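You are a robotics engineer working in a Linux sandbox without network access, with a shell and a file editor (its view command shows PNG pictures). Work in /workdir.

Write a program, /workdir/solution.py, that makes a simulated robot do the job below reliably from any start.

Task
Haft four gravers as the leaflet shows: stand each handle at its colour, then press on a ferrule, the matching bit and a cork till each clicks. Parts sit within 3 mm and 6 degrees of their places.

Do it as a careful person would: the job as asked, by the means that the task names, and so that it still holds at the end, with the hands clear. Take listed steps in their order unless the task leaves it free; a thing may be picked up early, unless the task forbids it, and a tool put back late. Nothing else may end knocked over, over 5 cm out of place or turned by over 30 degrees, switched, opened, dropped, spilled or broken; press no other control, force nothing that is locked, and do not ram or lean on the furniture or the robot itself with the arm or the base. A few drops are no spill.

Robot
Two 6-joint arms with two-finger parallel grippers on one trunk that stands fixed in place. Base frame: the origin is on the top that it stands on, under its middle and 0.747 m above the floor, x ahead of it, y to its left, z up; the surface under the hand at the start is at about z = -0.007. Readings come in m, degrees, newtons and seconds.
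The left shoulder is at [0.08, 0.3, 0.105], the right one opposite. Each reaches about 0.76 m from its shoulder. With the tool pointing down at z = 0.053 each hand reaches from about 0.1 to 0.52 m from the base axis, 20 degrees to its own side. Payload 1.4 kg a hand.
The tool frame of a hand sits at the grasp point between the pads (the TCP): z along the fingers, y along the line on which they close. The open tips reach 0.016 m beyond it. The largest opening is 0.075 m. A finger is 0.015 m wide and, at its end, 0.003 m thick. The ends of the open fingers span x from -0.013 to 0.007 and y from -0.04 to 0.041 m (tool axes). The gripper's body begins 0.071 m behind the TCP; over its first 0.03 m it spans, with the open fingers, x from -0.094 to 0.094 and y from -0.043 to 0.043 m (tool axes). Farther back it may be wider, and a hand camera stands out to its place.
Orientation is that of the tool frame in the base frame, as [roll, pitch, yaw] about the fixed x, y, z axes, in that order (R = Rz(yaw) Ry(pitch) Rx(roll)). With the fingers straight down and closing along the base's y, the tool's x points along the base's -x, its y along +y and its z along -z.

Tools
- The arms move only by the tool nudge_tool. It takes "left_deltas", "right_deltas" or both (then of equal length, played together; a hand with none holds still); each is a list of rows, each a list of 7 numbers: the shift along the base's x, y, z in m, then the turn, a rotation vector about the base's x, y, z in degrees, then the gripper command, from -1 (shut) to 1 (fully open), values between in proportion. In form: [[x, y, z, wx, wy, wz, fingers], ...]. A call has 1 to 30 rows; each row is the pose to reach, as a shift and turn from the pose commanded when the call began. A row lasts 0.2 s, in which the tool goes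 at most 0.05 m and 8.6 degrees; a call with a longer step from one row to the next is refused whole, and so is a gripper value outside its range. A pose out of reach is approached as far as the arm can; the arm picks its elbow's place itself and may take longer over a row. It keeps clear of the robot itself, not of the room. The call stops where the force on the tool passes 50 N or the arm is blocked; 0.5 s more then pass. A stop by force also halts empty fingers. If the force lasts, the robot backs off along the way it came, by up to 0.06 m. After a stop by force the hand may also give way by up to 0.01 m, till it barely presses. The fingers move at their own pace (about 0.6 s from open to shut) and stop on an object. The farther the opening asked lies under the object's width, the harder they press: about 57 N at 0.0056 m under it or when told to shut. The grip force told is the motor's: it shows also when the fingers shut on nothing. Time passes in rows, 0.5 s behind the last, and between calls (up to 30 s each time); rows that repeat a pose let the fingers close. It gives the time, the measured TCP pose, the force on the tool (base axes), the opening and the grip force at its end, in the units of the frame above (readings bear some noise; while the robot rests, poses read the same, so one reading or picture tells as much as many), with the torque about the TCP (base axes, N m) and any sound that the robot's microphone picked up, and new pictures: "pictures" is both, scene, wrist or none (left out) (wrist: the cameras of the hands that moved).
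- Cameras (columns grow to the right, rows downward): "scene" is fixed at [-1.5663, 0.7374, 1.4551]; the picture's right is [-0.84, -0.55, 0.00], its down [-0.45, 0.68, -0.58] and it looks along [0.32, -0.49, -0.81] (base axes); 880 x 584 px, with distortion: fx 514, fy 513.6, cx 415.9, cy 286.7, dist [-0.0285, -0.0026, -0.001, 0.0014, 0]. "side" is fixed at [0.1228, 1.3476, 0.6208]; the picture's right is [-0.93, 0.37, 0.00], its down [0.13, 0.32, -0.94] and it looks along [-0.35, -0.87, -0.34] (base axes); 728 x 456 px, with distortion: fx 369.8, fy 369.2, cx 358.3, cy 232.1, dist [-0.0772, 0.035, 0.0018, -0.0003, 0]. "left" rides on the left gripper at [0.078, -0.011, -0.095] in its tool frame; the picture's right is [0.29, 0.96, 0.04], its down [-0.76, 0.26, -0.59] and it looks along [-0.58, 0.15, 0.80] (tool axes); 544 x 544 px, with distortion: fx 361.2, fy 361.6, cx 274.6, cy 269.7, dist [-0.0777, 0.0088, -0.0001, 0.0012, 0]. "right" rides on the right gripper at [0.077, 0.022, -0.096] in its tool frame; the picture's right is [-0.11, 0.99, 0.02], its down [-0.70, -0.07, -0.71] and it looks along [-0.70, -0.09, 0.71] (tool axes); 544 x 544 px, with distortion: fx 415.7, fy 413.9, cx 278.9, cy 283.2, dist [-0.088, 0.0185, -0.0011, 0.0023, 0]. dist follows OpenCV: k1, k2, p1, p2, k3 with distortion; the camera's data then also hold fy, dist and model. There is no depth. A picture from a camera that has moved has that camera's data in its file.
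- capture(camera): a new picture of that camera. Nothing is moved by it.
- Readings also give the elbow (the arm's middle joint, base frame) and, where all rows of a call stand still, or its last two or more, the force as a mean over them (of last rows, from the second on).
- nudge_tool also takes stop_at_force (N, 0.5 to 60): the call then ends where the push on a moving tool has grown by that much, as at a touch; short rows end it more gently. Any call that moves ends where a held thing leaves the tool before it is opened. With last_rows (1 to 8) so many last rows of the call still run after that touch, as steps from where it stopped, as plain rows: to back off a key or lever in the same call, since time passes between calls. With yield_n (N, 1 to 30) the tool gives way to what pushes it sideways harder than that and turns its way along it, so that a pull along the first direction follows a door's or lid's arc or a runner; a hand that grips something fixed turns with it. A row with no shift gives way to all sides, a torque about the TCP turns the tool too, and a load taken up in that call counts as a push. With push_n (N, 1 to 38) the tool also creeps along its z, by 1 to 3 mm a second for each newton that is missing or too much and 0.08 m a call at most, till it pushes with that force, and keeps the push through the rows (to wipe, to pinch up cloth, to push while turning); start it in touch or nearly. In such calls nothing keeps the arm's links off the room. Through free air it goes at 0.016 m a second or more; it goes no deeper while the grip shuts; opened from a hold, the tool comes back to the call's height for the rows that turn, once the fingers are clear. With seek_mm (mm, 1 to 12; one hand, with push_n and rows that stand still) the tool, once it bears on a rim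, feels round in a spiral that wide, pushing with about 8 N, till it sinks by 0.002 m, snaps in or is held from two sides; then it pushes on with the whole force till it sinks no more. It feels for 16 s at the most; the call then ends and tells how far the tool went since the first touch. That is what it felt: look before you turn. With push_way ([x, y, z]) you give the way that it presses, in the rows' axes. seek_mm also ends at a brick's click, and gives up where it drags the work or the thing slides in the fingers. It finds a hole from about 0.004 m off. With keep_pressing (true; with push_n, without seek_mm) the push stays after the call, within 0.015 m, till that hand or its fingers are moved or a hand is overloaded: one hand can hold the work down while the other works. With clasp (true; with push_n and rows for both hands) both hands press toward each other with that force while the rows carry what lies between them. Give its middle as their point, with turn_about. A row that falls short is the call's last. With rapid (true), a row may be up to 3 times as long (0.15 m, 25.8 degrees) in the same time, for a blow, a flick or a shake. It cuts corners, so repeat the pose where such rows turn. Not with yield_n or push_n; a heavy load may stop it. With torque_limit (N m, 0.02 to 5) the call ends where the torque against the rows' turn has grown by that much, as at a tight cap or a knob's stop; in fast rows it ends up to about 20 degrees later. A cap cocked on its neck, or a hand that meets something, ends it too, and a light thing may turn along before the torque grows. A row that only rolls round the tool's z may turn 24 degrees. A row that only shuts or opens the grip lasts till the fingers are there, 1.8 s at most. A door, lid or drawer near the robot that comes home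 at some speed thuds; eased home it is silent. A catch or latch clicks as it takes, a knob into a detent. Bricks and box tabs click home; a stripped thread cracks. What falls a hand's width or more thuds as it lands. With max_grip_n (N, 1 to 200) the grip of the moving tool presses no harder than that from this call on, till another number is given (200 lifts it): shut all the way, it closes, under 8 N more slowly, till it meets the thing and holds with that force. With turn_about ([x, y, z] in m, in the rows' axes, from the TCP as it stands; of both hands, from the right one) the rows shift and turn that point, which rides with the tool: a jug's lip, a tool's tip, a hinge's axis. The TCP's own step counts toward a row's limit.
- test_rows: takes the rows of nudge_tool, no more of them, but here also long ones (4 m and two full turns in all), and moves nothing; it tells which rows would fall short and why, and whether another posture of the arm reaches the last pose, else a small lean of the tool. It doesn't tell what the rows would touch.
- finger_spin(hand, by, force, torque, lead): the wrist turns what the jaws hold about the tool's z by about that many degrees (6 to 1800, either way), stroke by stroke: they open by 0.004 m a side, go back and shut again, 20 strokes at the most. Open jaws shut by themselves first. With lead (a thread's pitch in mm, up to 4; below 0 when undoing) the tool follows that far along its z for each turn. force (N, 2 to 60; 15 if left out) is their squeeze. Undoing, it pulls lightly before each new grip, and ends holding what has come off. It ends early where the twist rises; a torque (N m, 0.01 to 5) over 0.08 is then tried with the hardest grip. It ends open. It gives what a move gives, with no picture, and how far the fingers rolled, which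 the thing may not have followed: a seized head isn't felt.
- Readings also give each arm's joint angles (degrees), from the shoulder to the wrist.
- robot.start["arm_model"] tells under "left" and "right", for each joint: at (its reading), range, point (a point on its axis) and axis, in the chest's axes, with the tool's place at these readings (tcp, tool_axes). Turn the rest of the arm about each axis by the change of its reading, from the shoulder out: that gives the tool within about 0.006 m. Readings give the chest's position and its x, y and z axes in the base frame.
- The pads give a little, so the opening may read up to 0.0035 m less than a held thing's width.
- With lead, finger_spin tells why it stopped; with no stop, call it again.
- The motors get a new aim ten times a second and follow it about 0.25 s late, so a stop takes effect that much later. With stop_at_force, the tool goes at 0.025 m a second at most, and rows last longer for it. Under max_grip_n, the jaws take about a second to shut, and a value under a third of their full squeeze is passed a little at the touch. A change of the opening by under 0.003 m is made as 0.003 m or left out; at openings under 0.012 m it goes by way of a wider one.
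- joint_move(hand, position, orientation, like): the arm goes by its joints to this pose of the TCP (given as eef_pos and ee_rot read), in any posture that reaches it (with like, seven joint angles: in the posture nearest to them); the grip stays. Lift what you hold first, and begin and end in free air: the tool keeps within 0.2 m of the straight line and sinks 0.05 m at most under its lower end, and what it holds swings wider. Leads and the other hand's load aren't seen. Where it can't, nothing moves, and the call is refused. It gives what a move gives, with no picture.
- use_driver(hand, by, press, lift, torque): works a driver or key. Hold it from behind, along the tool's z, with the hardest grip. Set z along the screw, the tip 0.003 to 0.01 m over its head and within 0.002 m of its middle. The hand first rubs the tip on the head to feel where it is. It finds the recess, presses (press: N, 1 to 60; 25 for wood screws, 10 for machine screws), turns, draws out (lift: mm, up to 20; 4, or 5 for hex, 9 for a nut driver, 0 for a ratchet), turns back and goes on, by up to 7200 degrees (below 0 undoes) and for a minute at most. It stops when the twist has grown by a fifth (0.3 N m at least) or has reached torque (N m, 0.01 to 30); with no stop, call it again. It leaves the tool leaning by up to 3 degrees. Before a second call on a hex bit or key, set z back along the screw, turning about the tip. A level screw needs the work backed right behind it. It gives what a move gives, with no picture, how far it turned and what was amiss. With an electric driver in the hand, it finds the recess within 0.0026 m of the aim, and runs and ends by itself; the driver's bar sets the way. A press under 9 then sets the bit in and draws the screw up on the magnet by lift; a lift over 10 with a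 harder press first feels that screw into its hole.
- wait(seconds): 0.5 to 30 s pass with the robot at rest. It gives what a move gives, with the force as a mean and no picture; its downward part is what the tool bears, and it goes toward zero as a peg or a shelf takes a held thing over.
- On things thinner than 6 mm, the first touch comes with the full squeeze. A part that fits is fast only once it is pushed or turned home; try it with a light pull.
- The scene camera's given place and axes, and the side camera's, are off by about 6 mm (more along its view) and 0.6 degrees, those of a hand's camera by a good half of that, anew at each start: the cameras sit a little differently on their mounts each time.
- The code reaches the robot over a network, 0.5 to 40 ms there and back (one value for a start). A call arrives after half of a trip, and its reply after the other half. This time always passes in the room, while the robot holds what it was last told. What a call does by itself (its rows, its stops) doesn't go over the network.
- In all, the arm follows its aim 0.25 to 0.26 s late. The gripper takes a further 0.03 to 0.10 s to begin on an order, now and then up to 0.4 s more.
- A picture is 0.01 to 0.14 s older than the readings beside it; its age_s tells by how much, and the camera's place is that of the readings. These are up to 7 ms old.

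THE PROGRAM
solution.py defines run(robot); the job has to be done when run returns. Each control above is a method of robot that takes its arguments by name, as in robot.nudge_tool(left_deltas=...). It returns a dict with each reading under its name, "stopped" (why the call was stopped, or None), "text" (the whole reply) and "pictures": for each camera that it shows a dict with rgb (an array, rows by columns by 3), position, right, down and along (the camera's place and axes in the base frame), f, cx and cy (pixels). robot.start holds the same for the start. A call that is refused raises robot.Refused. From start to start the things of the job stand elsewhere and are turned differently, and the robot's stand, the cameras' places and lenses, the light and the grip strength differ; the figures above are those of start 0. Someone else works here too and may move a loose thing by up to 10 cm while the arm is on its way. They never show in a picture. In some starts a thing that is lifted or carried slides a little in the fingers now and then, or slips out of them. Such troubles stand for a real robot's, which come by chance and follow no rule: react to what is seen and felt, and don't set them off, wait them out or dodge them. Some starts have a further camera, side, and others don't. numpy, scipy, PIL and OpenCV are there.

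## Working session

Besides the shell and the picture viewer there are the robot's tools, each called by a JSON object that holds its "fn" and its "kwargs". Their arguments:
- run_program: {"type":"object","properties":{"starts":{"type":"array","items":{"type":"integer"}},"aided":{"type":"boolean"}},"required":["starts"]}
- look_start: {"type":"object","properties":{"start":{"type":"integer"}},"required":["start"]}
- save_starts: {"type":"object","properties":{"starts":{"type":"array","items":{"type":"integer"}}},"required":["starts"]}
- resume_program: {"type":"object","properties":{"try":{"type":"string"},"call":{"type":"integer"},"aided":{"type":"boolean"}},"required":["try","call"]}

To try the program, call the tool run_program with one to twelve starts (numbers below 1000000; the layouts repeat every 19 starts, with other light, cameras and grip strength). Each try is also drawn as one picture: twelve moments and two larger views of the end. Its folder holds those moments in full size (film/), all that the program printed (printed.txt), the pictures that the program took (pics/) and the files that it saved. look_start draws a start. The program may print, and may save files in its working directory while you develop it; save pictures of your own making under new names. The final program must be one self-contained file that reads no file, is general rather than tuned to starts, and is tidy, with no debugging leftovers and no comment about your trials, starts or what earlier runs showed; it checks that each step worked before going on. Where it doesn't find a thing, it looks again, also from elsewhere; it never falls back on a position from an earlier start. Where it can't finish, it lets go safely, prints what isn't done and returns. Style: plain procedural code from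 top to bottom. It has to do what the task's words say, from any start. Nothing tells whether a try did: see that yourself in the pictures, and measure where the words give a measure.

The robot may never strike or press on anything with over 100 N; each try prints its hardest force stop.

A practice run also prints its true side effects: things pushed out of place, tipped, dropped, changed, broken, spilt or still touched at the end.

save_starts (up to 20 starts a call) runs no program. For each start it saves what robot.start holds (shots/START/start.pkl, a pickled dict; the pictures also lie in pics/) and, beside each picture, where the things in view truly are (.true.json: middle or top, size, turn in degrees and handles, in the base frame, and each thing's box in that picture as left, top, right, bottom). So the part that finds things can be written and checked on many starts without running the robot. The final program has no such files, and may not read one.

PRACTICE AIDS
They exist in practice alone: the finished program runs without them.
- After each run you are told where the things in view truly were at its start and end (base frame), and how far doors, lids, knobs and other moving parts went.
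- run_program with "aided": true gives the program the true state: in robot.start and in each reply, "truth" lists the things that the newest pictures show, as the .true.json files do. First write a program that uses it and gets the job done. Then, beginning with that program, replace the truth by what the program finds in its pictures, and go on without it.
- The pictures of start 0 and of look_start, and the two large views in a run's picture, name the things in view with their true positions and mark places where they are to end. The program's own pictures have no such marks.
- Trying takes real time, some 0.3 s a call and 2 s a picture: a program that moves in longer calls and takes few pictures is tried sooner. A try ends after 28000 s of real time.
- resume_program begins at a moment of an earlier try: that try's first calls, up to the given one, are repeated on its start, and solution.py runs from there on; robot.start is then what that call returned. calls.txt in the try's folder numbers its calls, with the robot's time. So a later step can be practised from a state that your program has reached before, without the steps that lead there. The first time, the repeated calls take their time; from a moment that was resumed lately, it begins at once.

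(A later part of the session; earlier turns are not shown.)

```bash
cd /workdir && cat src/p2_vision.py src/p3_model.py
```

```text
# ---------------------------------------------------------------- pictures

def read_tool(reply, hand):
    return frame(reply[hand + "_eef_pos"], Rotation.from_euler("xyz", reply[hand + "_ee_rot"], degrees=True).as_matrix())


def make_view(reply, hand):
    picture = reply["pictures"][hand]
    return dict(hand=hand, image=np.asarray(picture["rgb"], np.float32), width=reply[hand + "_width"],
                focal=np.array([picture["f"], picture.get("fy", picture["f"])]),
                centre=np.array([picture["cx"], picture["cy"]]), dist=np.array(picture.get("dist", np.zeros(5))))


def project(view, points):
    local = (points - view["camera"][:3, 3]) @ view["camera"][:3, :3]
    depth = np.maximum(local[..., 2], 1e-4)
    x, y = np.clip(local[..., 0] / depth, -1.3, 1.3), np.clip(local[..., 1] / depth, -1.3, 1.3)
    r2 = x * x + y * y
    k1, k2, p1, p2 = view["dist"][:4]
    radial = 1 + k1 * np.minimum(r2, 1.6) + k2 * np.minimum(r2, 1.6) ** 2
    bent = np.stack([x * radial + 2 * p1 * x * y + p2 * (r2 + 2 * x * x),
                     y * radial + p1 * (r2 + 2 * y * y) + 2 * p2 * x * y], -1)
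    return bent * view["focal"] + view["centre"]


def sample(image, pixels):
    flat = np.asarray(pixels, np.float32).reshape(-1, 2)
    padded = np.zeros((len(flat) // 512 + 1, 512, 2), np.float32)
    padded.reshape(-1, 2)[:len(flat)] = flat
    values = cv2.remap(image, padded, None, cv2.INTER_LINEAR, borderMode=cv2.BORDER_REPLICATE)
    return values.reshape((-1,) + image.shape[2:])[:len(flat)].reshape(pixels.shape[:-1] + image.shape[2:])


def in_picture(view, pixels, border=3):
    return ((pixels > border) & (pixels < np.array(view["image"].shape[1::-1]) - 1 - border)).all(-1)


def behind_fingers(view, points, margin=0.7 * MM):
    """Which points the gripper hides from its own camera."""
    mount = job[view["hand"]]["mount"]
    eye = mount[:3, 3]
    ray = (points - view["camera"][:3, 3]) @ view["camera"][:3, :3] @ mount[:3, :3].T + 1e-9
    half = view["width"] / 2
    hidden = np.zeros(points.shape[:-1], bool)
    for axis, plane in ((0, FINGER_FRONT), (1, half), (1, -half)):
        share = (plane - eye[axis]) / ray[..., axis]
        x, y, z = np.moveaxis(eye + share[..., None] * ray, -1, 0)
        outward = np.abs(y) - half
        blade = ((z < FINGER_Z[-1] + margin) & (x < FINGER_FRONT + margin)
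                 & (x > np.interp(z, FINGER_Z, FINGER_BACK) - margin)
                 & (outward > -margin) & (outward < np.interp(z, FINGER_Z, FINGER_THICK) + margin))
        hidden |= (share > 0) & (share < 1) & (blade | ((z < FINGER_Z[0]) & (x < FINGER_FRONT + margin)))
    return hidden


def in_sight(view, points):
    return in_picture(view, project(view, points)) & ~behind_fingers(view, points)


# ---------------------------------------------------------------- edge models
# An edge model has a row for each point: place, direction along the edge, direction across it,
# and the weights of the colour step across it (all zero for a step of any kind).

def edge_rows(place, along, across, step=(0, 0, 0)):
    return np.hstack(np.broadcast_arrays(place, along, across, step)).astype(float)


def carry_edges(pose, edges):
    axes = pose[:3, :3].T
    return np.c_[carry(pose, edges[:, :3]), edges[:, 3:6] @ axes, edges[:, 6:9] @ axes, edges[:, 9:]]


def line_edges(start, end, across, step, spacing):
    start, end = np.array(start, float), np.array(end, float)
    count = max(1, round(np.linalg.norm(end - start) / spacing))
    return edge_rows(start + (np.arange(count)[:, None] + 0.5) / count * (end - start), unit(end - start), across, step)


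def rectangle_edges(xs, ys, z, step, spacing):
    corners = np.array([(xs[0], ys[0], z), (xs[1], ys[0], z), (xs[1], ys[1], z), (xs[0], ys[1], z)])
    return [line_edges(a, b, unit(np.cross(b - a, UP)), step, spacing)
            for a, b in zip(corners, np.roll(corners, -1, 0))]


def circle_edges(centre, radius, count, step=(0, 0, 0), across=None):
    angle = (np.arange(count) + 0.4) * 2 * np.pi / count
    radial = np.c_[np.cos(angle), np.sin(angle), 0 * angle]
    return edge_rows(centre + radius * radial, np.cross(UP, radial), radial if across is None else across, step)


def scaled_edges(pose, rows):
    edges = np.vstack(rows)
    edges[:, :3] *= job["mm"]
    return carry_edges(pose, edges)


def board_edges():
    both = np.array([-1, 1])
    rows = rectangle_edges(both * FELT_HALF[0], both * FELT_HALF[1], 0, (3, -3, 0), 5)
    rows += rectangle_edges(both * BOARD_HALF[0], both * BOARD_HALF[1], -RIM_DROP, (-2, -2, -1), 11)
    rows += rectangle_edges(both * RACK_HALF_X, RACK_Y, RACK_TOP, (-2, 0, 0), 8)
    return scaled_edges(job["board"], rows)


def holder_edges(pose):
    both = np.array([-1, 1])
    rows = rectangle_edges(HOLDER_X, both * HOLDER_HALF_Y, HOLDER_TOP, (-2, 0, -1), 5)
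    for index, colour in enumerate(job["sockets"]):
        y = socket_y(index)
        rows += rectangle_edges((HOLDER_X[0], TAB_X), y + both * TAB_HALF_Y, HOLDER_TOP, LEAVING[colour], 4.5)[:3]
        if not job["stacks"][index]:
            rows.append(circle_edges([SOCKET_X, y, HOLDER_TOP], SOCKET_RADIUS, 24, (1.2, 1.2, 1.2)))
    return scaled_edges(pose, rows)


def leaflet_edges(pose):
    return carry_edges(pose, np.vstack(rectangle_edges((0, LEAFLET_LENGTH), (-LEAFLET_HALF, LEAFLET_HALF), 0, (0, -1, -2), 8 * MM)))


def finger_edges(width):
    rows = []
    for side in (1, -1):
        outline = (FINGER_OUTLINE * MM + [0, width / 2, 0]) * [1, side, 1]
        acrosses = [(0, side, 0), (0, side, 0), (0, 0, 1), (0, -side, 0), (0, -side, 0)]
        for start, end, across in zip(outline, outline[1:], acrosses):
            spacing = min(1.5 * MM, np.linalg.norm(end - start) / 6)
            rows.append(line_edges(start, end, across, (1.5, 1, 0.3), spacing))
    return np.vstack(rows)


def part_edges(part, pose, eye):
    """The outline and the circles of a turned part that can be seen from `eye`."""
    shape = SHAPES[part["kind"]]
    heights, radii = np.array(shape["wall"], float).T
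    foot = frame(point_on(part["kind"], pose, 0), pose[:3, :3])
    eye = carry(np.linalg.inv(foot), eye) / job["mm"]
    rows = [circle_edges(z * UP, r, int(10 + 2.6 * r)) for z, r in shape["rims"]]
    if shape["bore"]:
        rows.append(circle_edges(shape["bore"][0] * UP, shape["bore"][1], 20, (1, 1, 1)))
    if shape["band"]:
        for z, way in zip(shape["band"], (-UP, UP)):
            r = np.interp(z, heights, radii)
            rows.append(circle_edges(z * UP, r, int(16 + 2.6 * r), LEAVING[part["colour"]], way))
    z = np.arange(0.9, heights[-1] - 0.5, 1.5)
    r = np.interp(z, heights, radii)
    slope = (np.interp(z + 0.4, heights, radii) - np.interp(z - 0.4, heights, radii)) / 0.8
    cosine = (r + slope * (eye[2] - z)) / (np.hypot(eye[0], eye[1]) + 1e-9)
    z, r, slope, cosine = (a[(np.abs(cosine) < 1) & (np.abs(slope) < 1), None] for a in (z, r, slope, cosine))
    for side in (1, -1):
        angle = np.arctan2(eye[1], eye[0]) + side * np.arccos(cosine)
        radial = np.c_[np.cos(angle), np.sin(angle), 0 * angle]
        rows.append(edge_rows(r * radial + z * UP, unit(slope * radial + UP), radial))
    edges = np.vstack(rows)
    way = edges[:, None, :3] + unit(eye - edges[:, None, :3]) * np.geomspace(0.6, 80, 22)[:, None]
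    off_axis = np.hypot(way[..., 0], way[..., 1])
    solid = (way[..., 2] > 0.1) & (way[..., 2] < heights[-1] - 0.5) & (off_axis < np.interp(way[..., 2], heights, radii) - 0.2)
    if part["kind"] == "handle":
        solid &= way[..., 2] < shape["bore"][0] - 0.1
    return scaled_edges(foot, [edges[~solid.any(1)]])


# ---------------------------------------------------------------- fitting edge models to pictures

def edge_pixels(view, edges):
    """Where the edge points lie in the picture, and the unit normals across them."""
    pixels = project(view, edges[:, :3])
    along = unit(project(view, edges[:, :3] + 1e-4 * edges[:, 3:6]) - pixels)
    normals = along[:, ::-1] * [-1, 1]
    across = project(view, edges[:, :3] + 1e-4 * edges[:, 6:9]) - pixels
    return pixels, normals * np.where((normals * across).sum(1) < 0, -1, 1)[:, None]


def edge_hits(view, pixels, normals, steps, reach):
    """Offsets and strengths of the best colour steps found along each normal."""
    offsets = np.arange(-reach - 3, reach + 4)
    line = pixels[:, None] + offsets[:, None] * normals[:, None]
    sideways = normals[:, None, ::-1] * [-1, 1]
    profile = np.mean([sample(view["image"], line + k * sideways) for k in (-1.2, 0, 1.2)], 0)
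    slope = np.linalg.norm(profile[:, 3:-1] - profile[:, 1:-3], axis=2)
    change = np.log(profile[:, 5:-1] + 12) - np.log(profile[:, 1:-5] + 12)
    strength = np.where(steps.any(1)[:, None], (change * steps[:, None]).sum(2), 2.2 * np.linalg.norm(change, axis=2))
    before, here, after = slope[:, :-2], slope[:, 1:-1], slope[:, 2:]
    strength *= (here >= before) & (here > after) & (here > 5) & (strength > 0.3) & in_picture(view, line[:, 3:-3], 2)
    offsets = offsets[3:-3] + 0.5 * (before - after) / np.minimum(before - 2 * here + after, -1e-6)
    best = np.argsort(-strength, axis=1)[:, :2 + min(4, reach // 4)]
    strength, offsets = np.take_along_axis(strength, best, 1), np.take_along_axis(offsets, best, 1)
    return np.where(strength > 0, offsets, 999), np.minimum(strength, 1)


def settle_twists(twists, slopes, offsets, strength, prior, so_far, sigmas):
    """Robust least squares from several first guesses; gives the best twist, its information and misfits."""
    for sigma in sigmas:
        weight = strength / (1 + ((offsets - (twists @ slopes.T)[..., None]) / sigma) ** 2) ** 2
        chosen = offsets[np.arange(len(offsets)), weight.argmax(2)]
        weighted = slopes.T * weight.max(2)[:, None] / (2 * sigma) ** 2
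        information = weighted @ slopes + prior
        twists = np.linalg.solve(information, weighted @ chosen[..., None] - (prior @ so_far)[:, None])[..., 0]
    misfit = chosen - twists @ slopes.T
    total = twists + so_far
    best = np.argmax((weight.max(2) / (1 + (misfit / (2 * sigma)) ** 2)).sum(1) - 0.3 * (total @ prior * total).sum(1))
    return twists[best], information[best], misfit[best]


def fit_edges(pose, covariance, sightings, sign=1):
    """Refine `pose` so that the (view, edge model) pairs of sightings(pose) lie on edges of the pictures.

    With sign -1 the pose is that of the camera. Gives the pose, its covariance, and how many
    edge points were found and how many were looked for.
    """
    prior = np.zeros((7, 7))
    prior[:6, :6], prior[6, 6] = np.linalg.inv(covariance), 0.25 ** -2
    total, fitted = np.zeros(7), pose
    for reach, sigmas in ((None, None), (6, (2.5, 1.8, 1.2, 0.8)), (3, (0.8, 0.6, 0.5))):
        looks = []
        for view, edges in sightings(fitted):
            edges = edges[in_picture(view, project(view, edges[:, :3]))]
            pixels, normals = edge_pixels(view, edges)
            shift = np.stack([((project(view, edges[:, :3] + 1e-5 * way) - pixels) * normals).sum(1) / 1e-5
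                              for way in np.eye(3)], 1) * sign
            slopes = np.c_[shift, np.cross(edges[:, :3] - fitted[:3, 3], shift), np.ones(len(edges))]
            looks.append((view, pixels + total[6] * normals, normals, edges[:, 9:], slopes))
        slopes = np.vstack([look[4] for look in looks] + [np.zeros((0, 7))])
        if len(slopes) < 12:
            return dict(pose=pose, covariance=covariance, found=0, sought=len(slopes), share=0.0)
        twists = np.zeros((1, 7))
        first = reach is None
        if first:
            twists = np.random.default_rng(0).normal(size=(1500, 7)) @ np.linalg.cholesky(np.linalg.inv(prior)).T
            twists[0] = 0
            reach = int(np.clip(2.5 * np.percentile((twists[:200] @ slopes.T).std(0), 85) + 2, 4, 60))
            sigmas = np.geomspace(max(1.2, reach / 7), max(0.8, reach / 30), 7)
        offsets, strength = map(np.vstack, zip(*(edge_hits(*look[:4], reach) for look in looks)))
        if first:
            grid = np.arange(-reach, reach + 1)
            table = (strength[..., None] / (1 + ((offsets[..., None] - grid) / sigmas[0]) ** 2)).max(1)
            cells = np.clip(np.rint(twists @ slopes.T).astype(int) + reach, 0, 2 * reach)
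            votes = table[np.arange(len(table)), cells].sum(1)
            twists = twists[np.r_[0, np.argsort(-votes)[:14]]]
        twist, information, misfit = settle_twists(twists, slopes, offsets, strength, prior, total, sigmas)
        total += twist
        fitted = nudged(pose, total[:6])
    found = int((np.abs(misfit) < 1).sum())
    return dict(pose=fitted, covariance=np.linalg.inv(information)[:6, :6], found=found, sought=len(misfit),
                share=found / len(misfit))


def visible_edges(view, edges, solids):
    edges = edges[in_sight(view, edges[:, :3])]
    return view, edges[~hidden_by(solids, view["camera"][:3, 3], edges[:, :3])]


def fit_part(part, pose, covariance, views):
    solids = fixed_solids()[1:] + other_solids(part)
    return fit_edges(pose, covariance, lambda at: [
        visible_edges(view, part_edges(part, at, view["camera"][:3, 3]), solids) for view in views])


def fit_mount(mount, views):
    """Where the camera truly sits in the tool frame, from the fingers' outline."""
    covariance = turned_spread(spread([4 * MM, 4 * MM, 8 * MM], 0.4 * DEG), mount[:3, :3])
    return fit_edges(mount, covariance,
                     lambda at: [(dict(view, camera=at), finger_edges(view["width"])) for view in views], -1)


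# ---------------------------------------------------------------- where the hands truly are
# An arm's errors have a row each for the twist of its foot, the twist of its tool, and the joints'
# offsets, sag, play under gravity and play against the last motion. job["doubt"] is the covariance
# of the twist of the thing that is adrift (first the board, later the holder), the size factor,
# the newest picture's own stray twist and both arms' errors.

def twist_frame(twist, pivot):
    axes = turn(twist[..., 3:])
    return frame(twist[..., :3] + pivot - axes @ pivot, axes)


def joint_errors(hand, joints, way, errors):
    pose, points, directions = arm_chain(hand, joints)
    places = np.concatenate([points[..., 2:5, :], carry(pose, [-0.03, 0, -0.1])[..., None, :]], -2)
    masses = np.triu(np.ones((6, 4)), -2) * ARM_MASSES
    levers = masses @ places - masses.sum(1)[:, None] * points
    torques = (np.cross(levers, -9.8 * UP) * directions).sum(-1)
    return errors[..., 2, :] + errors[..., 3, :] * torques + errors[..., 4, :] * np.tanh(torques / 0.05) + errors[..., 5, :] * way


def true_tool(hand, joints, way=0, errors=None):
    errors = job[hand]["errors"] if errors is None else errors
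    pose = arm_chain(hand, joints + joint_errors(hand, joints, way, errors))[0]
    return twist_frame(errors[..., 0, :], ARM_FOOT * [1, SIDE[hand], 1]) @ pose @ twist_frame(errors[..., 1, :], -0.1 * UP)


def joints_for(hand, pose):
    """The joint readings at which the tool truly is at `pose`."""
    errors = job[hand]["errors"]
    bare = (np.linalg.inv(twist_frame(errors[0], ARM_FOOT * [1, SIDE[hand], 1])) @ pose
            @ np.linalg.inv(twist_frame(errors[1], -0.1 * UP)))
    bent = solve_joints(hand, bare)
    return bent - joint_errors(hand, bent - errors[2], 0, errors)


def forget_errors():
    deviations = np.r_[0.02, 0.02, 0.007, 1e-5, 1e-5, 0.06, 0.025, np.zeros(6), np.ravel(ERROR_SPREAD), np.ravel(ERROR_SPREAD)]
    job["doubt"] = np.diag(deviations ** 2)


def doubt_anew(first, covariance):
    span = slice(first, first + len(covariance))
    job["doubt"][span], job["doubt"][:, span] = 0, 0
    job["doubt"][span, span] = covariance


def move_fixture(name, pose):
    for stack in job["stacks"]:
        for part in stack:
            part["pose"] = pose @ np.linalg.inv(job[name]) @ part["pose"]
    job[name] = pose


def expected_camera(view, name):
    """The camera's pose by the arm's readings, and how all that is in doubt moves it against the named thing."""
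    hand = view["hand"]
    errors = job[hand]["errors"]
    trials = errors + 1e-5 * np.eye(errors.size + 1, errors.size, -1).reshape((-1,) + errors.shape)
    cameras = true_tool(hand, view["joints"], view["way"], trials) @ job[hand]["mount"]
    turns = Rotation.from_matrix(cameras[1:, :3, :3] @ cameras[0, :3, :3].T).as_rotvec()
    by_arm = np.c_[cameras[1:, :3, 3] - cameras[0, :3, 3], turns].T / 1e-5
    lever = cameras[0, :3, 3] - job[name][:3, 3]
    by_thing = -np.eye(6, 7)
    by_thing[:3, 3:] = np.c_[np.cross(lever, np.eye(3)).T, -lever]
    slopes = np.c_[by_thing * (name == job["adrift"]), np.eye(6), by_arm * (hand == "left"), by_arm * (hand == "right")]
    return nudged(cameras[0], view["stray"]), slopes


def fix_on(view, name, edges, solids, least):
    """Set the view's camera by the edges of the board or the holder, and correct all that is in doubt by it."""
    view["camera"], slopes = expected_camera(view, name)
    edges = edges[~hidden_by(solids, view["camera"][:3, 3], edges[:, :3])]
    covariance = slopes @ job["doubt"] @ slopes.T
    fit = fit_edges(view["camera"], covariance, lambda at: [visible_edges(dict(view, camera=at), edges, [])], -1)
    if fit["found"] >= least and fit["share"] > LEAST_SHARE:
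        gain = job["doubt"] @ slopes.T @ np.linalg.inv(covariance)
        change = gain @ twist_between(view["camera"], fit["pose"])
        doubt = job["doubt"] - gain @ (covariance - fit["covariance"]) @ gain.T
        job["doubt"] = (doubt + doubt.T) / 2
        if job["adrift"]:
            move_fixture(job["adrift"], nudged(job[job["adrift"]], change[:6]))
            job["mm"] *= 1 + change[6]
        for hand, errors in zip(SIDE, change[13:].reshape(2, 6, 6)):
            job[hand]["errors"] += errors
        view["stray"] = view["stray"] + change[7:13]
        view["camera"], view["located"] = expected_camera(view, name)[0], True
    return fit


def locate(view, solids=(), least=30):
    """Tells whether the board shows well enough in the view to fix its camera."""
    view.update(stray=np.zeros(6), located=False)
    for shift, angle, needed in ((0.4 * MM, 0.1 * DEG, least), (3 * MM, 1.0 * DEG, max(least, 100))):
        doubt_anew(7, spread(shift, angle))
        if fix_on(view, "board", board_edges(), solids, needed)["sought"] < 100 or view["located"]:
            break
    return view["located"]
```

```bash
cd /workdir && cat src/p4_find.py src/p5_motion.py
```

```text
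# ---------------------------------------------------------------- finding things

def likeness(colours, name):
    logs = np.log(colours + 8)
    hue = np.array(HUES[name], np.float32)
    return np.exp(-0.5 * (((logs[..., ::2] - logs[..., 1:2] - hue[:2]) / hue[2:]) ** 2).sum(-1))


def colours_at(views, points, screens=(), known=()):
    """The colour of each point in each view, and how much that view counts for it.

    It does not count where one of the screens hides the point, or where it shows a known solid.
    """
    colours = np.zeros((len(views),) + points.shape, np.float32)
    weights = np.zeros(colours.shape[:-1], np.float32)
    for view, colour, weight in zip(views, colours, weights):
        pixels, eye = project(view, points), view["camera"][:3, 3]
        seen = in_picture(view, pixels)
        seen[seen] = ~behind_fingers(view, points[seen], 2.5 * MM)
        seen[seen] = ~hidden_by(screens, eye, points[seen]) & ~hidden_by(known, eye, points[seen], 2.5 * MM, 3)
        colour[seen] = sample(cv2.blur(view["image"], (3, 3)), pixels[seen])
        weight[seen] = np.minimum(1, 0.28 / np.linalg.norm(points[seen] - eye, axis=1)) ** 4
    return colours, weights / (weights.sum(0) + 0.2)


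def rebalance(hand, views, gain):
    job[hand]["gain"] *= gain
    for view in views:
        view["image"] *= gain


def balance_on_fingers(hand, views):
    """Take the camera's colour cast out: the fingers are grey."""
    z, side = combinations(np.linspace(-35, -5, 40) * MM, [1, -1])
    colours = []
    for view in views:
        y = side * (view["width"] + np.interp(z, FINGER_Z, FINGER_THICK)) / 2
        colours.append(sample(view["image"], project(dict(view, camera=job[hand]["mount"]), np.c_[0 * z + FINGER_FRONT, y, z])))
    grey = np.vstack(colours).mean(0)
    rebalance(hand, views, grey.mean() / grey)


def balance_on_holder(hand, views):
    """Bring both cameras to the same colours and brightness: the holder's top is grey."""
    x, y = combinations(np.linspace(-25, 25, 20), SOCKET_PITCH * np.arange(-1, 2))
    colours, weights = colours_at(views, carry(job["holder"], np.c_[x, y, 0 * x + HOLDER_TOP] * job["mm"]))
    if weights.any():
        rebalance(hand, views, HOLDER_GREY / np.median(colours[weights > 0], 0))


def match_rectangle(views, hue, height, xs, half_y):
    """The level pose at which a rectangle best covers a patch of this hue."""
    colours, weights = colours_at(views, TABLE + height * UP)
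    votes = (weights * (np.minimum(likeness(colours, hue), 0.6) - 0.25)).sum(0)
    patch = np.stack(np.mgrid[-115:116, -115:116, :1], -1)[:, :, 0] * CELL
    best = (-np.inf, None)
    for yaw in np.arange(-60, 61, 2) * DEG:
        x, y, _ = np.moveaxis(patch @ turn(yaw * UP), -1, 0)
        beyond = np.maximum(np.maximum(xs[0] - x, x - xs[1]), np.abs(y) - half_y)
        score = cv2.filter2D(votes, -1, 2.0 * (beyond < 0) - (beyond < 0.025), borderType=cv2.BORDER_CONSTANT)
        if score.max() > best[0]:
            best = (score.max(), frame(TABLE.reshape(-1, 3)[score.argmax()] + height * UP, turn(yaw * UP)))
    return best[1]


def find_holder(views):
    mm, solids = job["mm"], other_solids(*sum(job["stacks"], []))
    guess = match_rectangle(views, "grey", job["board"][2, 3] + HOLDER_TOP * mm, np.array(HOLDER_X) * mm, HOLDER_HALF_Y * mm)
    for pose in (shifted(guess, -HOLDER_TOP * mm * UP), job["holder"]):
        fit = fit_edges(pose, level_spread(6 * MM, 3 * DEG), lambda at: [visible_edges(view, holder_edges(at), solids) for view in views])
        if fit["found"] > 120 and fit["share"] > LEAST_SHARE:
            move_fixture("holder", fit["pose"])
            job["holder_known"] = True
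            break
    return job["holder_known"]


def read_tabs(views):
    tabs = np.c_[np.full(4, (HOLDER_X[0] + TAB_X) / 2), socket_y(np.arange(4)), np.full(4, HOLDER_TOP)]
    colours, weights = colours_at(views, carry(job["holder"], tabs * job["mm"]))
    votes = np.stack([(weights * likeness(colours, colour)).sum(0) for colour in COLOURS], 1)
    job["sockets"] = [COLOURS[index] for index in linear_sum_assignment(-np.sqrt(votes))[1]]


def find_leaflet(views):
    guess = match_rectangle(views, "grey", table_height() + LEAFLET_LIFT, (0, 1), LEAFLET_HALF)
    guess = guess @ frame([0, 0, 0], turn([0, -LEAFLET_SLOPE, 0]))
    fits = [fit_edges(guess @ frame([0, aside, 0]), spread([5 * MM, 15 * MM, 1e-5], [1e-4, 1e-4, 2 * DEG]),
                      lambda at: [visible_edges(view, leaflet_edges(at), []) for view in views]) for aside in (0, -0.04, 0.04)]
    job["leaflet"] = max(fits, key=lambda fit: fit["found"])["pose"]


def calibrate(views):
    """Find the board, the parts' size, both arms' errors, the holder and the leaflet from the first views."""
    own = {hand: [view for view in views if view["hand"] == hand] for hand in SIDE}
    for hand in SIDE:
        job[hand]["mount"] = fit_mount(job[hand]["mount"], own[hand])["pose"]
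        balance_on_fingers(hand, own[hand])
    for view in views:
        view["camera"] = true_tool(view["hand"], view["joints"]) @ job[view["hand"]]["mount"]
    job["board"] = match_rectangle(views, "felt", 5 * MM, np.array([-1, 1]) * FELT_HALF[0] * MM, FELT_HALF[1] * MM)
    for adrift in ("board", "board", None):
        job["adrift"] = adrift
        forget_errors()
        waiting = sorted(views, key=lambda view: -in_sight(view, board_edges()[:, :3]).sum())
        for least in (160, 110, 60):
            waiting = [view for view in waiting if not locate(view, least=least)]
    job.update(adrift="holder", holder=job["board"])
    doubt_anew(0, np.zeros((7, 7)))
    located = [view for view in views if view["located"]]
    if any(sum(view["hand"] == hand for view in located) < 2 for hand in SIDE) or not find_holder(located):
        return False
    for hand in SIDE:
        balance_on_holder(hand, own[hand])
    read_tabs(located)
    find_leaflet(located)
    return True


def nearest_views(views, point, count):
    seeing = [view for view in views if in_sight(view, point[None])[0]]
    return sorted(seeing, key=lambda view: np.linalg.norm(view["camera"][:3, 3] - point) - 0.06 * view["located"])[:count]


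def blurred(values, weights, size):
    both = cv2.GaussianBlur(np.dstack([values * weights, weights]).astype(np.float32), (0, 0), size / CELL)
    return both[..., 0] / (both[..., 1] + 1e-3)


def hue_patches(part, colours, weights):
    seen = weights.sum(0)
    votes = (weights * likeness(colours, part["colour"] or part["kind"])).sum(0)
    return blurred(votes, seen + 0.1, 0.7 * radius_of(part["kind"])) - blurred(votes, seen, 1.4 * radius_of(part["kind"]))


def bright_patches(colours, weights):
    """Round patches that are brighter than the ground, as the corks are."""
    brightness = np.log(colours @ np.float32([0.7, 0.3, 0]) + 20)
    votes = sum(weight * (layer - blurred(layer, weight > 0, 20 * MM)) for layer, weight in zip(brightness, weights))
    (xx, xy), (_, yy) = (np.gradient(slope) for slope in np.gradient(blurred(votes, np.ones(votes.shape), 5 * MM)))
    return -2.5 * (xx + yy + np.hypot(xx - yy, 2 * xy))


def over_ground(points, height):
    """The points that high over what a part would rest on; a standing handle or bit reaches down to the felt."""
    ground = ground_height(points, fixed_solids()[:2 if height > 22 * job["mm"] else 4])
    return points * [1, 1, 0] + (ground + height)[..., None] * UP


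def likely_spots(part, views, heights, count):
    """Where the part may be, best first, going by what shows at these heights over the ground."""
    tabs = box_solid(job["holder"], [(HOLDER_X[0], TAB_X), (-HOLDER_HALF_Y, HOLDER_HALF_Y), (10, HOLDER_TOP)], job["mm"])
    _, _, rack, holder, *known = fixed_solids() + other_solids()
    known += {"cork": [rack, holder], "ferrule": [rack, tabs]}.get(part["kind"], [tabs])
    layers = [colours_at(views, over_ground(TABLE, height), [rack, holder], known) for height in heights]
    score = np.max([bright_patches(*shown) if part["kind"] == "cork" else hue_patches(part, *shown) for shown in layers], 0)
    spots = []
    while len(spots) < count and score.max() > 0.03:
        spots.append(TABLE.reshape(-1, 3)[score.argmax()])
        score[np.linalg.norm(TABLE - spots[-1], axis=-1) < 13 * MM] = 0
    return spots


def ways_to_lie(kind):
    """Standing, lying and leaning: how high a part's colour is, and where its axis may point."""
    band = SHAPES[kind]["band"]
    level = np.arange(0, 360, 18) * DEG if band else np.arange(0, 180, 22.5) * DEG
    level = np.c_[np.cos(level), np.sin(level), 0 * level]
    slopes = (-0.25, 0.25) if band else (-0.8, -0.35, 0.35, 0.8)
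    return [(np.mean(band) * job["mm"] if band else 0.8 * length_of(kind), [UP]), (radius_of(kind), level),
            (radius_of(kind) + 5 * MM, np.vstack([level + slope * UP for slope in slopes]))]


def examine(part, spot, ways, views):
    """The best fit of the part with its colour over this spot."""
    kind, band = part["kind"], SHAPES[part["kind"]]["band"]
    best = dict(share=0, found=0)
    for (height, axes), handicap in zip(ways, (0, 0, 0.08)):
        middle = over_ground(spot, height)
        for axis in axes if best["share"] < SURE_SHARE else []:
            fit = dict(pose=frame(middle, axes_along(axis)))
            if band or axis[2] > 0.9:
                fit["pose"] = shifted(fit["pose"], middle - point_on(kind, fit["pose"], ways[0][0] / job["mm"]))
            covariance = spread(np.array([0.45, 0.45, 0]) * radius_of(kind) + 2 * MM * UP, (1.5 if axis[2] > 0.9 else 7) * DEG)
            for narrowing in (1, 2, 8):
                fit = fit_part(part, fit["pose"], covariance / narrowing, views)
                if fit["share"] < max(0.25, 0.7 * best["share"]):
                    break
            if fit["found"] > 90 and fit["share"] - handicap > best["share"] and can_rest(part, fit["pose"]):
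                best = dict(fit, share=fit["share"] - handicap)
    return best


def hole_evidence(part, views):
    """Above zero if the views put the cork's hole in its foot, below zero if in its top."""
    pose, evidence = part["pose"], 0.0
    solids = fixed_solids() + other_solids(part)
    for end in (-1, 1):
        rings = [circle_edges(end * length_of("cork") / 2 * UP, radius * job["mm"], 16)[:, :3] for radius in (1, 2.2, 4.7, 6)]
        rings = carry(pose, np.reshape(rings, (2, -1, 3)))
        for view in views:
            ray = view["camera"][:3, 3] - rings[0, 0]
            facing = end * unit(ray) @ pose[:3, 2]
            shown = in_sight(view, rings) & ~hidden_by(solids, view["camera"][:3, 3], rings, MM)
            if facing > 0.25 and shown[0].all() and shown[1].mean() > 0.6:
                middle, ring = sample(view["image"], project(view, rings)).sum(-1)
                darkness = np.log(np.percentile(ring[shown[1]], 20) / np.percentile(middle, 12))
                evidence -= end * np.clip(darkness / 0.07 - 1, -1, 2) * (facing * 0.3 / np.linalg.norm(ray)) ** 2
    return evidence


def orient_cork(part, views):
    part["hole"] += hole_evidence(part, views)
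    if part["hole"] < 0:
        part.update(pose=frame(part["pose"][:3, 3], axes_along(-part["pose"][:3, 2])), hole=-part["hole"])


def find_parts(views):
    """Look in the views for the parts whose place is not known."""
    for count, needed in ((1, SURE_SHARE), (3, LEAST_SHARE)):
        for name in dict.fromkeys(name_of(part) for part in job["parts"] if part["pose"] is None):
            missing = [part for part in job["parts"] if part["pose"] is None and name_of(part) == name]
            ways = ways_to_lie(missing[0]["kind"])[:count]
            for spot in likely_spots(missing[0], views, [height for height, _ in ways[:2]], len(missing) + (6 if name == "cork" else 3)):
                if missing and distances(other_solids(), over_ground(spot, 8 * MM), MM) > 0:
                    fit = examine(missing[0], spot, ways, nearest_views(views, over_ground(spot, 15 * MM), 5))
                    if fit["share"] > needed and distances(other_solids(), fit["pose"][:3, 3], MM) > 0:
                        missing[0].update(pose=frame(fit["pose"][:3, 3], axes_along(fit["pose"][:3, 2])), hole=0.0)
                        if name == "cork":
                            orient_cork(missing[0], views)
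                        missing.pop(0)


def name_of(part):
    return f"{part['colour']} {part['kind']}" if part["colour"] else part["kind"]


# ---------------------------------------------------------------- moving
# Friction holds each joint back from its aim by bias + lag * (direction of its last motion).

def begin(robot):
    job.clear()
    job.update(robot=robot, mm=MM, holder_known=False, sockets=[None] * 4, stacks=[[], [], [], []], failures=[], clicks=0,
               random=np.random.default_rng(0),
               parts=[dict(kind=kind, colour=colour if shape["band"] else None, pose=None, last=None, sought=False, home=None, foreseen=None)
                      for kind, shape in SHAPES.items() for colour in COLOURS])
    for hand in SIDE:
        tool, picture = read_tool(robot.start, hand), robot.start["pictures"][hand]
        axes = Rotation.from_matrix(np.c_[picture["right"], picture["down"], picture["along"]]).as_matrix()
        joints = solve_joints(hand, tool)
        job[hand] = dict(joints=joints, aim=joints, way=np.zeros(6), bias=np.zeros(6), lag=JOINT_LAG.copy(),
                         opening=FULL_OPENING, width=robot.start[hand + "_width"], held=None, gain=np.ones(3),
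                         errors=np.zeros((6, 6)), mount=np.linalg.inv(tool) @ frame(picture["position"], axes))


def send(hand, aims, **options):
    """Play a row for each joint aim. Tells whether all were played, and nothing slipped out of the fingers."""
    arm = job[hand]
    grip = float(np.clip(2 * arm["opening"] / FULL_OPENING - 1, -1, 1))
    steps = [arm["aim"]]
    for aim in aims:
        twist = twist_between(*arm_chain(hand, [steps[-1], aim])[0])
        count = max(np.linalg.norm(twist[:3]) / 0.048, np.linalg.norm(twist[3:]) / (8.2 * DEG))
        steps += list(np.linspace(steps[-1], aim, 2 + int(count))[1:])
    for first in range(1, len(steps), 30):
        start, *poses = arm_chain(hand, steps[first - 1:first + 30])[0]
        rows = [(twist_between(start, pose) / np.repeat([1, DEG], 3)).tolist() + [grip] for pose in poses]
        reply = job["reply"] = job["robot"].nudge_tool(**{hand + "_deltas": rows}, **options)
        joints = solve_joints(hand, read_tool(reply, hand))
        arm.update(joints=joints, aim=steps[first - 1 + len(rows)], width=reply[hand + "_width"],
                   way=np.clip(arm["way"] + (joints - arm["joints"]) / (0.15 * DEG), -1, 1))
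        job["clicks"] += "snap" in str(reply.get("heard"))
        stopped = reply["stopped"] or "out of reach" in reply["text"]
        slipped = arm["held"] and (arm["width"] < 2 * MM or "left the tool" in str(reply["stopped"]))
        if stopped:
            arm["aim"] = joints + arm["bias"]
        if slipped:
            lose(let_go(hand))
        if stopped or slipped:
            return False
    return True


def lead_along(hand, path):
    """Aims that make the joints follow `path` in spite of their friction."""
    arm = job[hand]
    pending = np.clip(arm["aim"] - arm["joints"] - arm["bias"], -1.5 * arm["lag"], 1.5 * arm["lag"])
    if np.abs(path[-1] - arm["joints"]).max() > 1.5 * DEG:
        pending *= 0
    lead, last, aims = np.zeros(6), arm["joints"], []
    for joints in path:
        way = np.sign(joints - last) * (np.abs(joints - last) > JOINT_STEP)
        lead = np.where(way, way * np.maximum(arm["lag"], way * pending), lead)
        last = np.where(way, joints, last)
        aims.append(np.where(lead, joints, last) + arm["bias"] + lead)
    return aims


def follow(hand, path, **options):
    """Go through free air along a path of joint readings, and learn the joints' friction from where it ends."""
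    arm = job[hand]
    before, aims = arm["joints"], lead_along(hand, path)
    if not send(hand, aims + aims[-1:], **options):
        return False
    way = np.sign(aims[-1] - path[-1] - arm["bias"])
    short = (arm["aim"] - arm["joints"] - arm["bias"]) * way - arm["lag"]
    short = np.clip(short, -JOINT_LAG, JOINT_LAG) * (np.abs(arm["joints"] - before) > 0.2 * DEG)
    arm["lag"] = np.clip(arm["lag"] + 0.12 * short, 0.3 * JOINT_LAG, 3 * JOINT_LAG)
    arm["bias"] = arm["bias"] + 0.12 * short * way
    return True


def tool_pose(hand):
    return true_tool(hand, job[hand]["joints"], job[hand]["way"])


def paced(hand, corners, step):
    """Rows along the straight joint paths between `corners`, at most `step` long, with a soft start and end."""
    fine = np.vstack([np.linspace(a, b, 40) for a, b in zip(corners, corners[1:])])
    poses = arm_chain(hand, fine)[0]
    angles = Rotation.from_matrix(poses[1:, :3, :3] @ np.swapaxes(poses[:-1, :3, :3], 1, 2)).magnitude()
    way = np.r_[0, np.cumsum(np.maximum(np.linalg.norm(np.diff(poses[:, :3, 3], axis=0), axis=1), 0.3 * angles) + 1e-9)]
    speeds = np.ones(1)
    while speeds.sum() * step / 3 < way[-1]:
        count = np.arange(1, len(speeds) + 2)
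        speeds = np.minimum(3, np.minimum(count, count[::-1]))
    marks = np.cumsum(speeds) / speeds.sum() * way[-1]
    return np.stack([np.interp(marks, way, column) for column in fine.T], 1)


def straight_path(hand, pose):
    """Joint readings that take the tool along a straight line to `pose`."""
    arm = job[hand]
    start = tool_pose(hand)
    path = joints_for(hand, nudged(start, np.linspace(0, 1, 7)[1:, None] * twist_between(start, pose)))
    play = arm["errors"][5]
    ahead = path - arm["joints"] - play * arm["way"]
    return [arm["joints"], *(path - play * np.clip(arm["way"] + ahead / (0.05 * DEG), -1, 1))]


def reach(hand, pose, step=20 * MM, within=None):
    """Go straight to `pose`, and correct till the tool is `within` that distance of it."""
    for _ in range(1 if within is None else 3):
        path = straight_path(hand, pose)
        if joint_room(np.array(path[1:])).min() < 0 or not follow(hand, paced(hand, path, step)):
            return False
        if within is None or is_near(tool_pose(hand), pose, within, within / 0.03):
            break
    return True


def trim(hand, local, goal, within):
    """Bring the tool's point `local` over `goal` by the wrist, which makes the finest steps."""
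    arm = job[hand]
    for attempt in range(8):
        point = carry(tool_pose(hand), local)
        slopes = jacobian(hand, arm["joints"], point)[:3] * [0, 1, 0, 1, 1, 0]
        turns = np.linalg.solve(slopes.T @ slopes + 0.015 ** 2 * np.eye(6), slopes.T @ (goal - point))
        height, turns[1] = -slopes[2, 1] * turns[1], 0
        turns *= np.linalg.norm(slopes * turns, axis=0) > within * (1 + 0.12 * attempt)
        if not turns.any():
            return
        if height < 2.5 * MM:
            turns[1] = (GAP - height) / slopes[2, 1]
        follow(hand, [arm["joints"] + turns])


def lower(hand, local, height):
    """Lower the tool's point `local` to this height by the shoulder alone, which keeps it on its line."""
    joints, point = job[hand]["joints"], carry(tool_pose(hand), local)
    angle = (height - point[2]) / min(jacobian(hand, joints, point)[2, 1], -0.1)
    aims = lead_along(hand, np.linspace(joints, joints + angle * np.eye(6)[1], 7)[1:])
    return send(hand, aims + aims[-1:])


def push(hand, point, force, shift=np.zeros(3)):
    """Press straight down with `force` at `point`, as it would be after this shift."""
    arm = job[hand]
    slopes = jacobian(hand, arm["joints"], point)
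    per_metre = np.linalg.inv(slopes)[:, :3]
    aim = (arm["joints"] + arm["bias"] + per_metre @ shift - force * slopes[2] / JOINT_STIFFNESS
           + arm["lag"] * np.tanh(2 * per_metre @ unit(shift - 3 * MM * UP * (force > 0))))
    aims = paced(hand, [arm["aim"], np.clip(aim, JOINT_LOW, JOINT_HIGH)], 12 * MM)
    return send(hand, [*aims, aims[-1], aims[-1]])


def set_fingers(hand, opening, **options):
    job[hand]["opening"] = opening
    send(hand, [job[hand]["aim"]] * 4, **options)


def photograph(hand):
    arm = job[hand]
    send(hand, [arm["aim"]], pictures="wrist")
    view = make_view(job["reply"], hand)
    view["image"] *= arm["gain"]
    arm["view"] = dict(view, joints=arm["joints"], way=arm["way"])
    return arm["view"]


def let_go(hand):
    """Count the held part as lying where it now is."""
    arm = job[hand]
    part, arm["held"] = arm["held"], None
    part["pose"] = tool_pose(hand) @ arm["hold"]
    return part


def lose(part):
    part.update(pose=None, last=part["pose"][:3, 3], sought=False)
    job["stacks"] = [[other for other in stack if other is not part] for stack in job["stacks"]]
```

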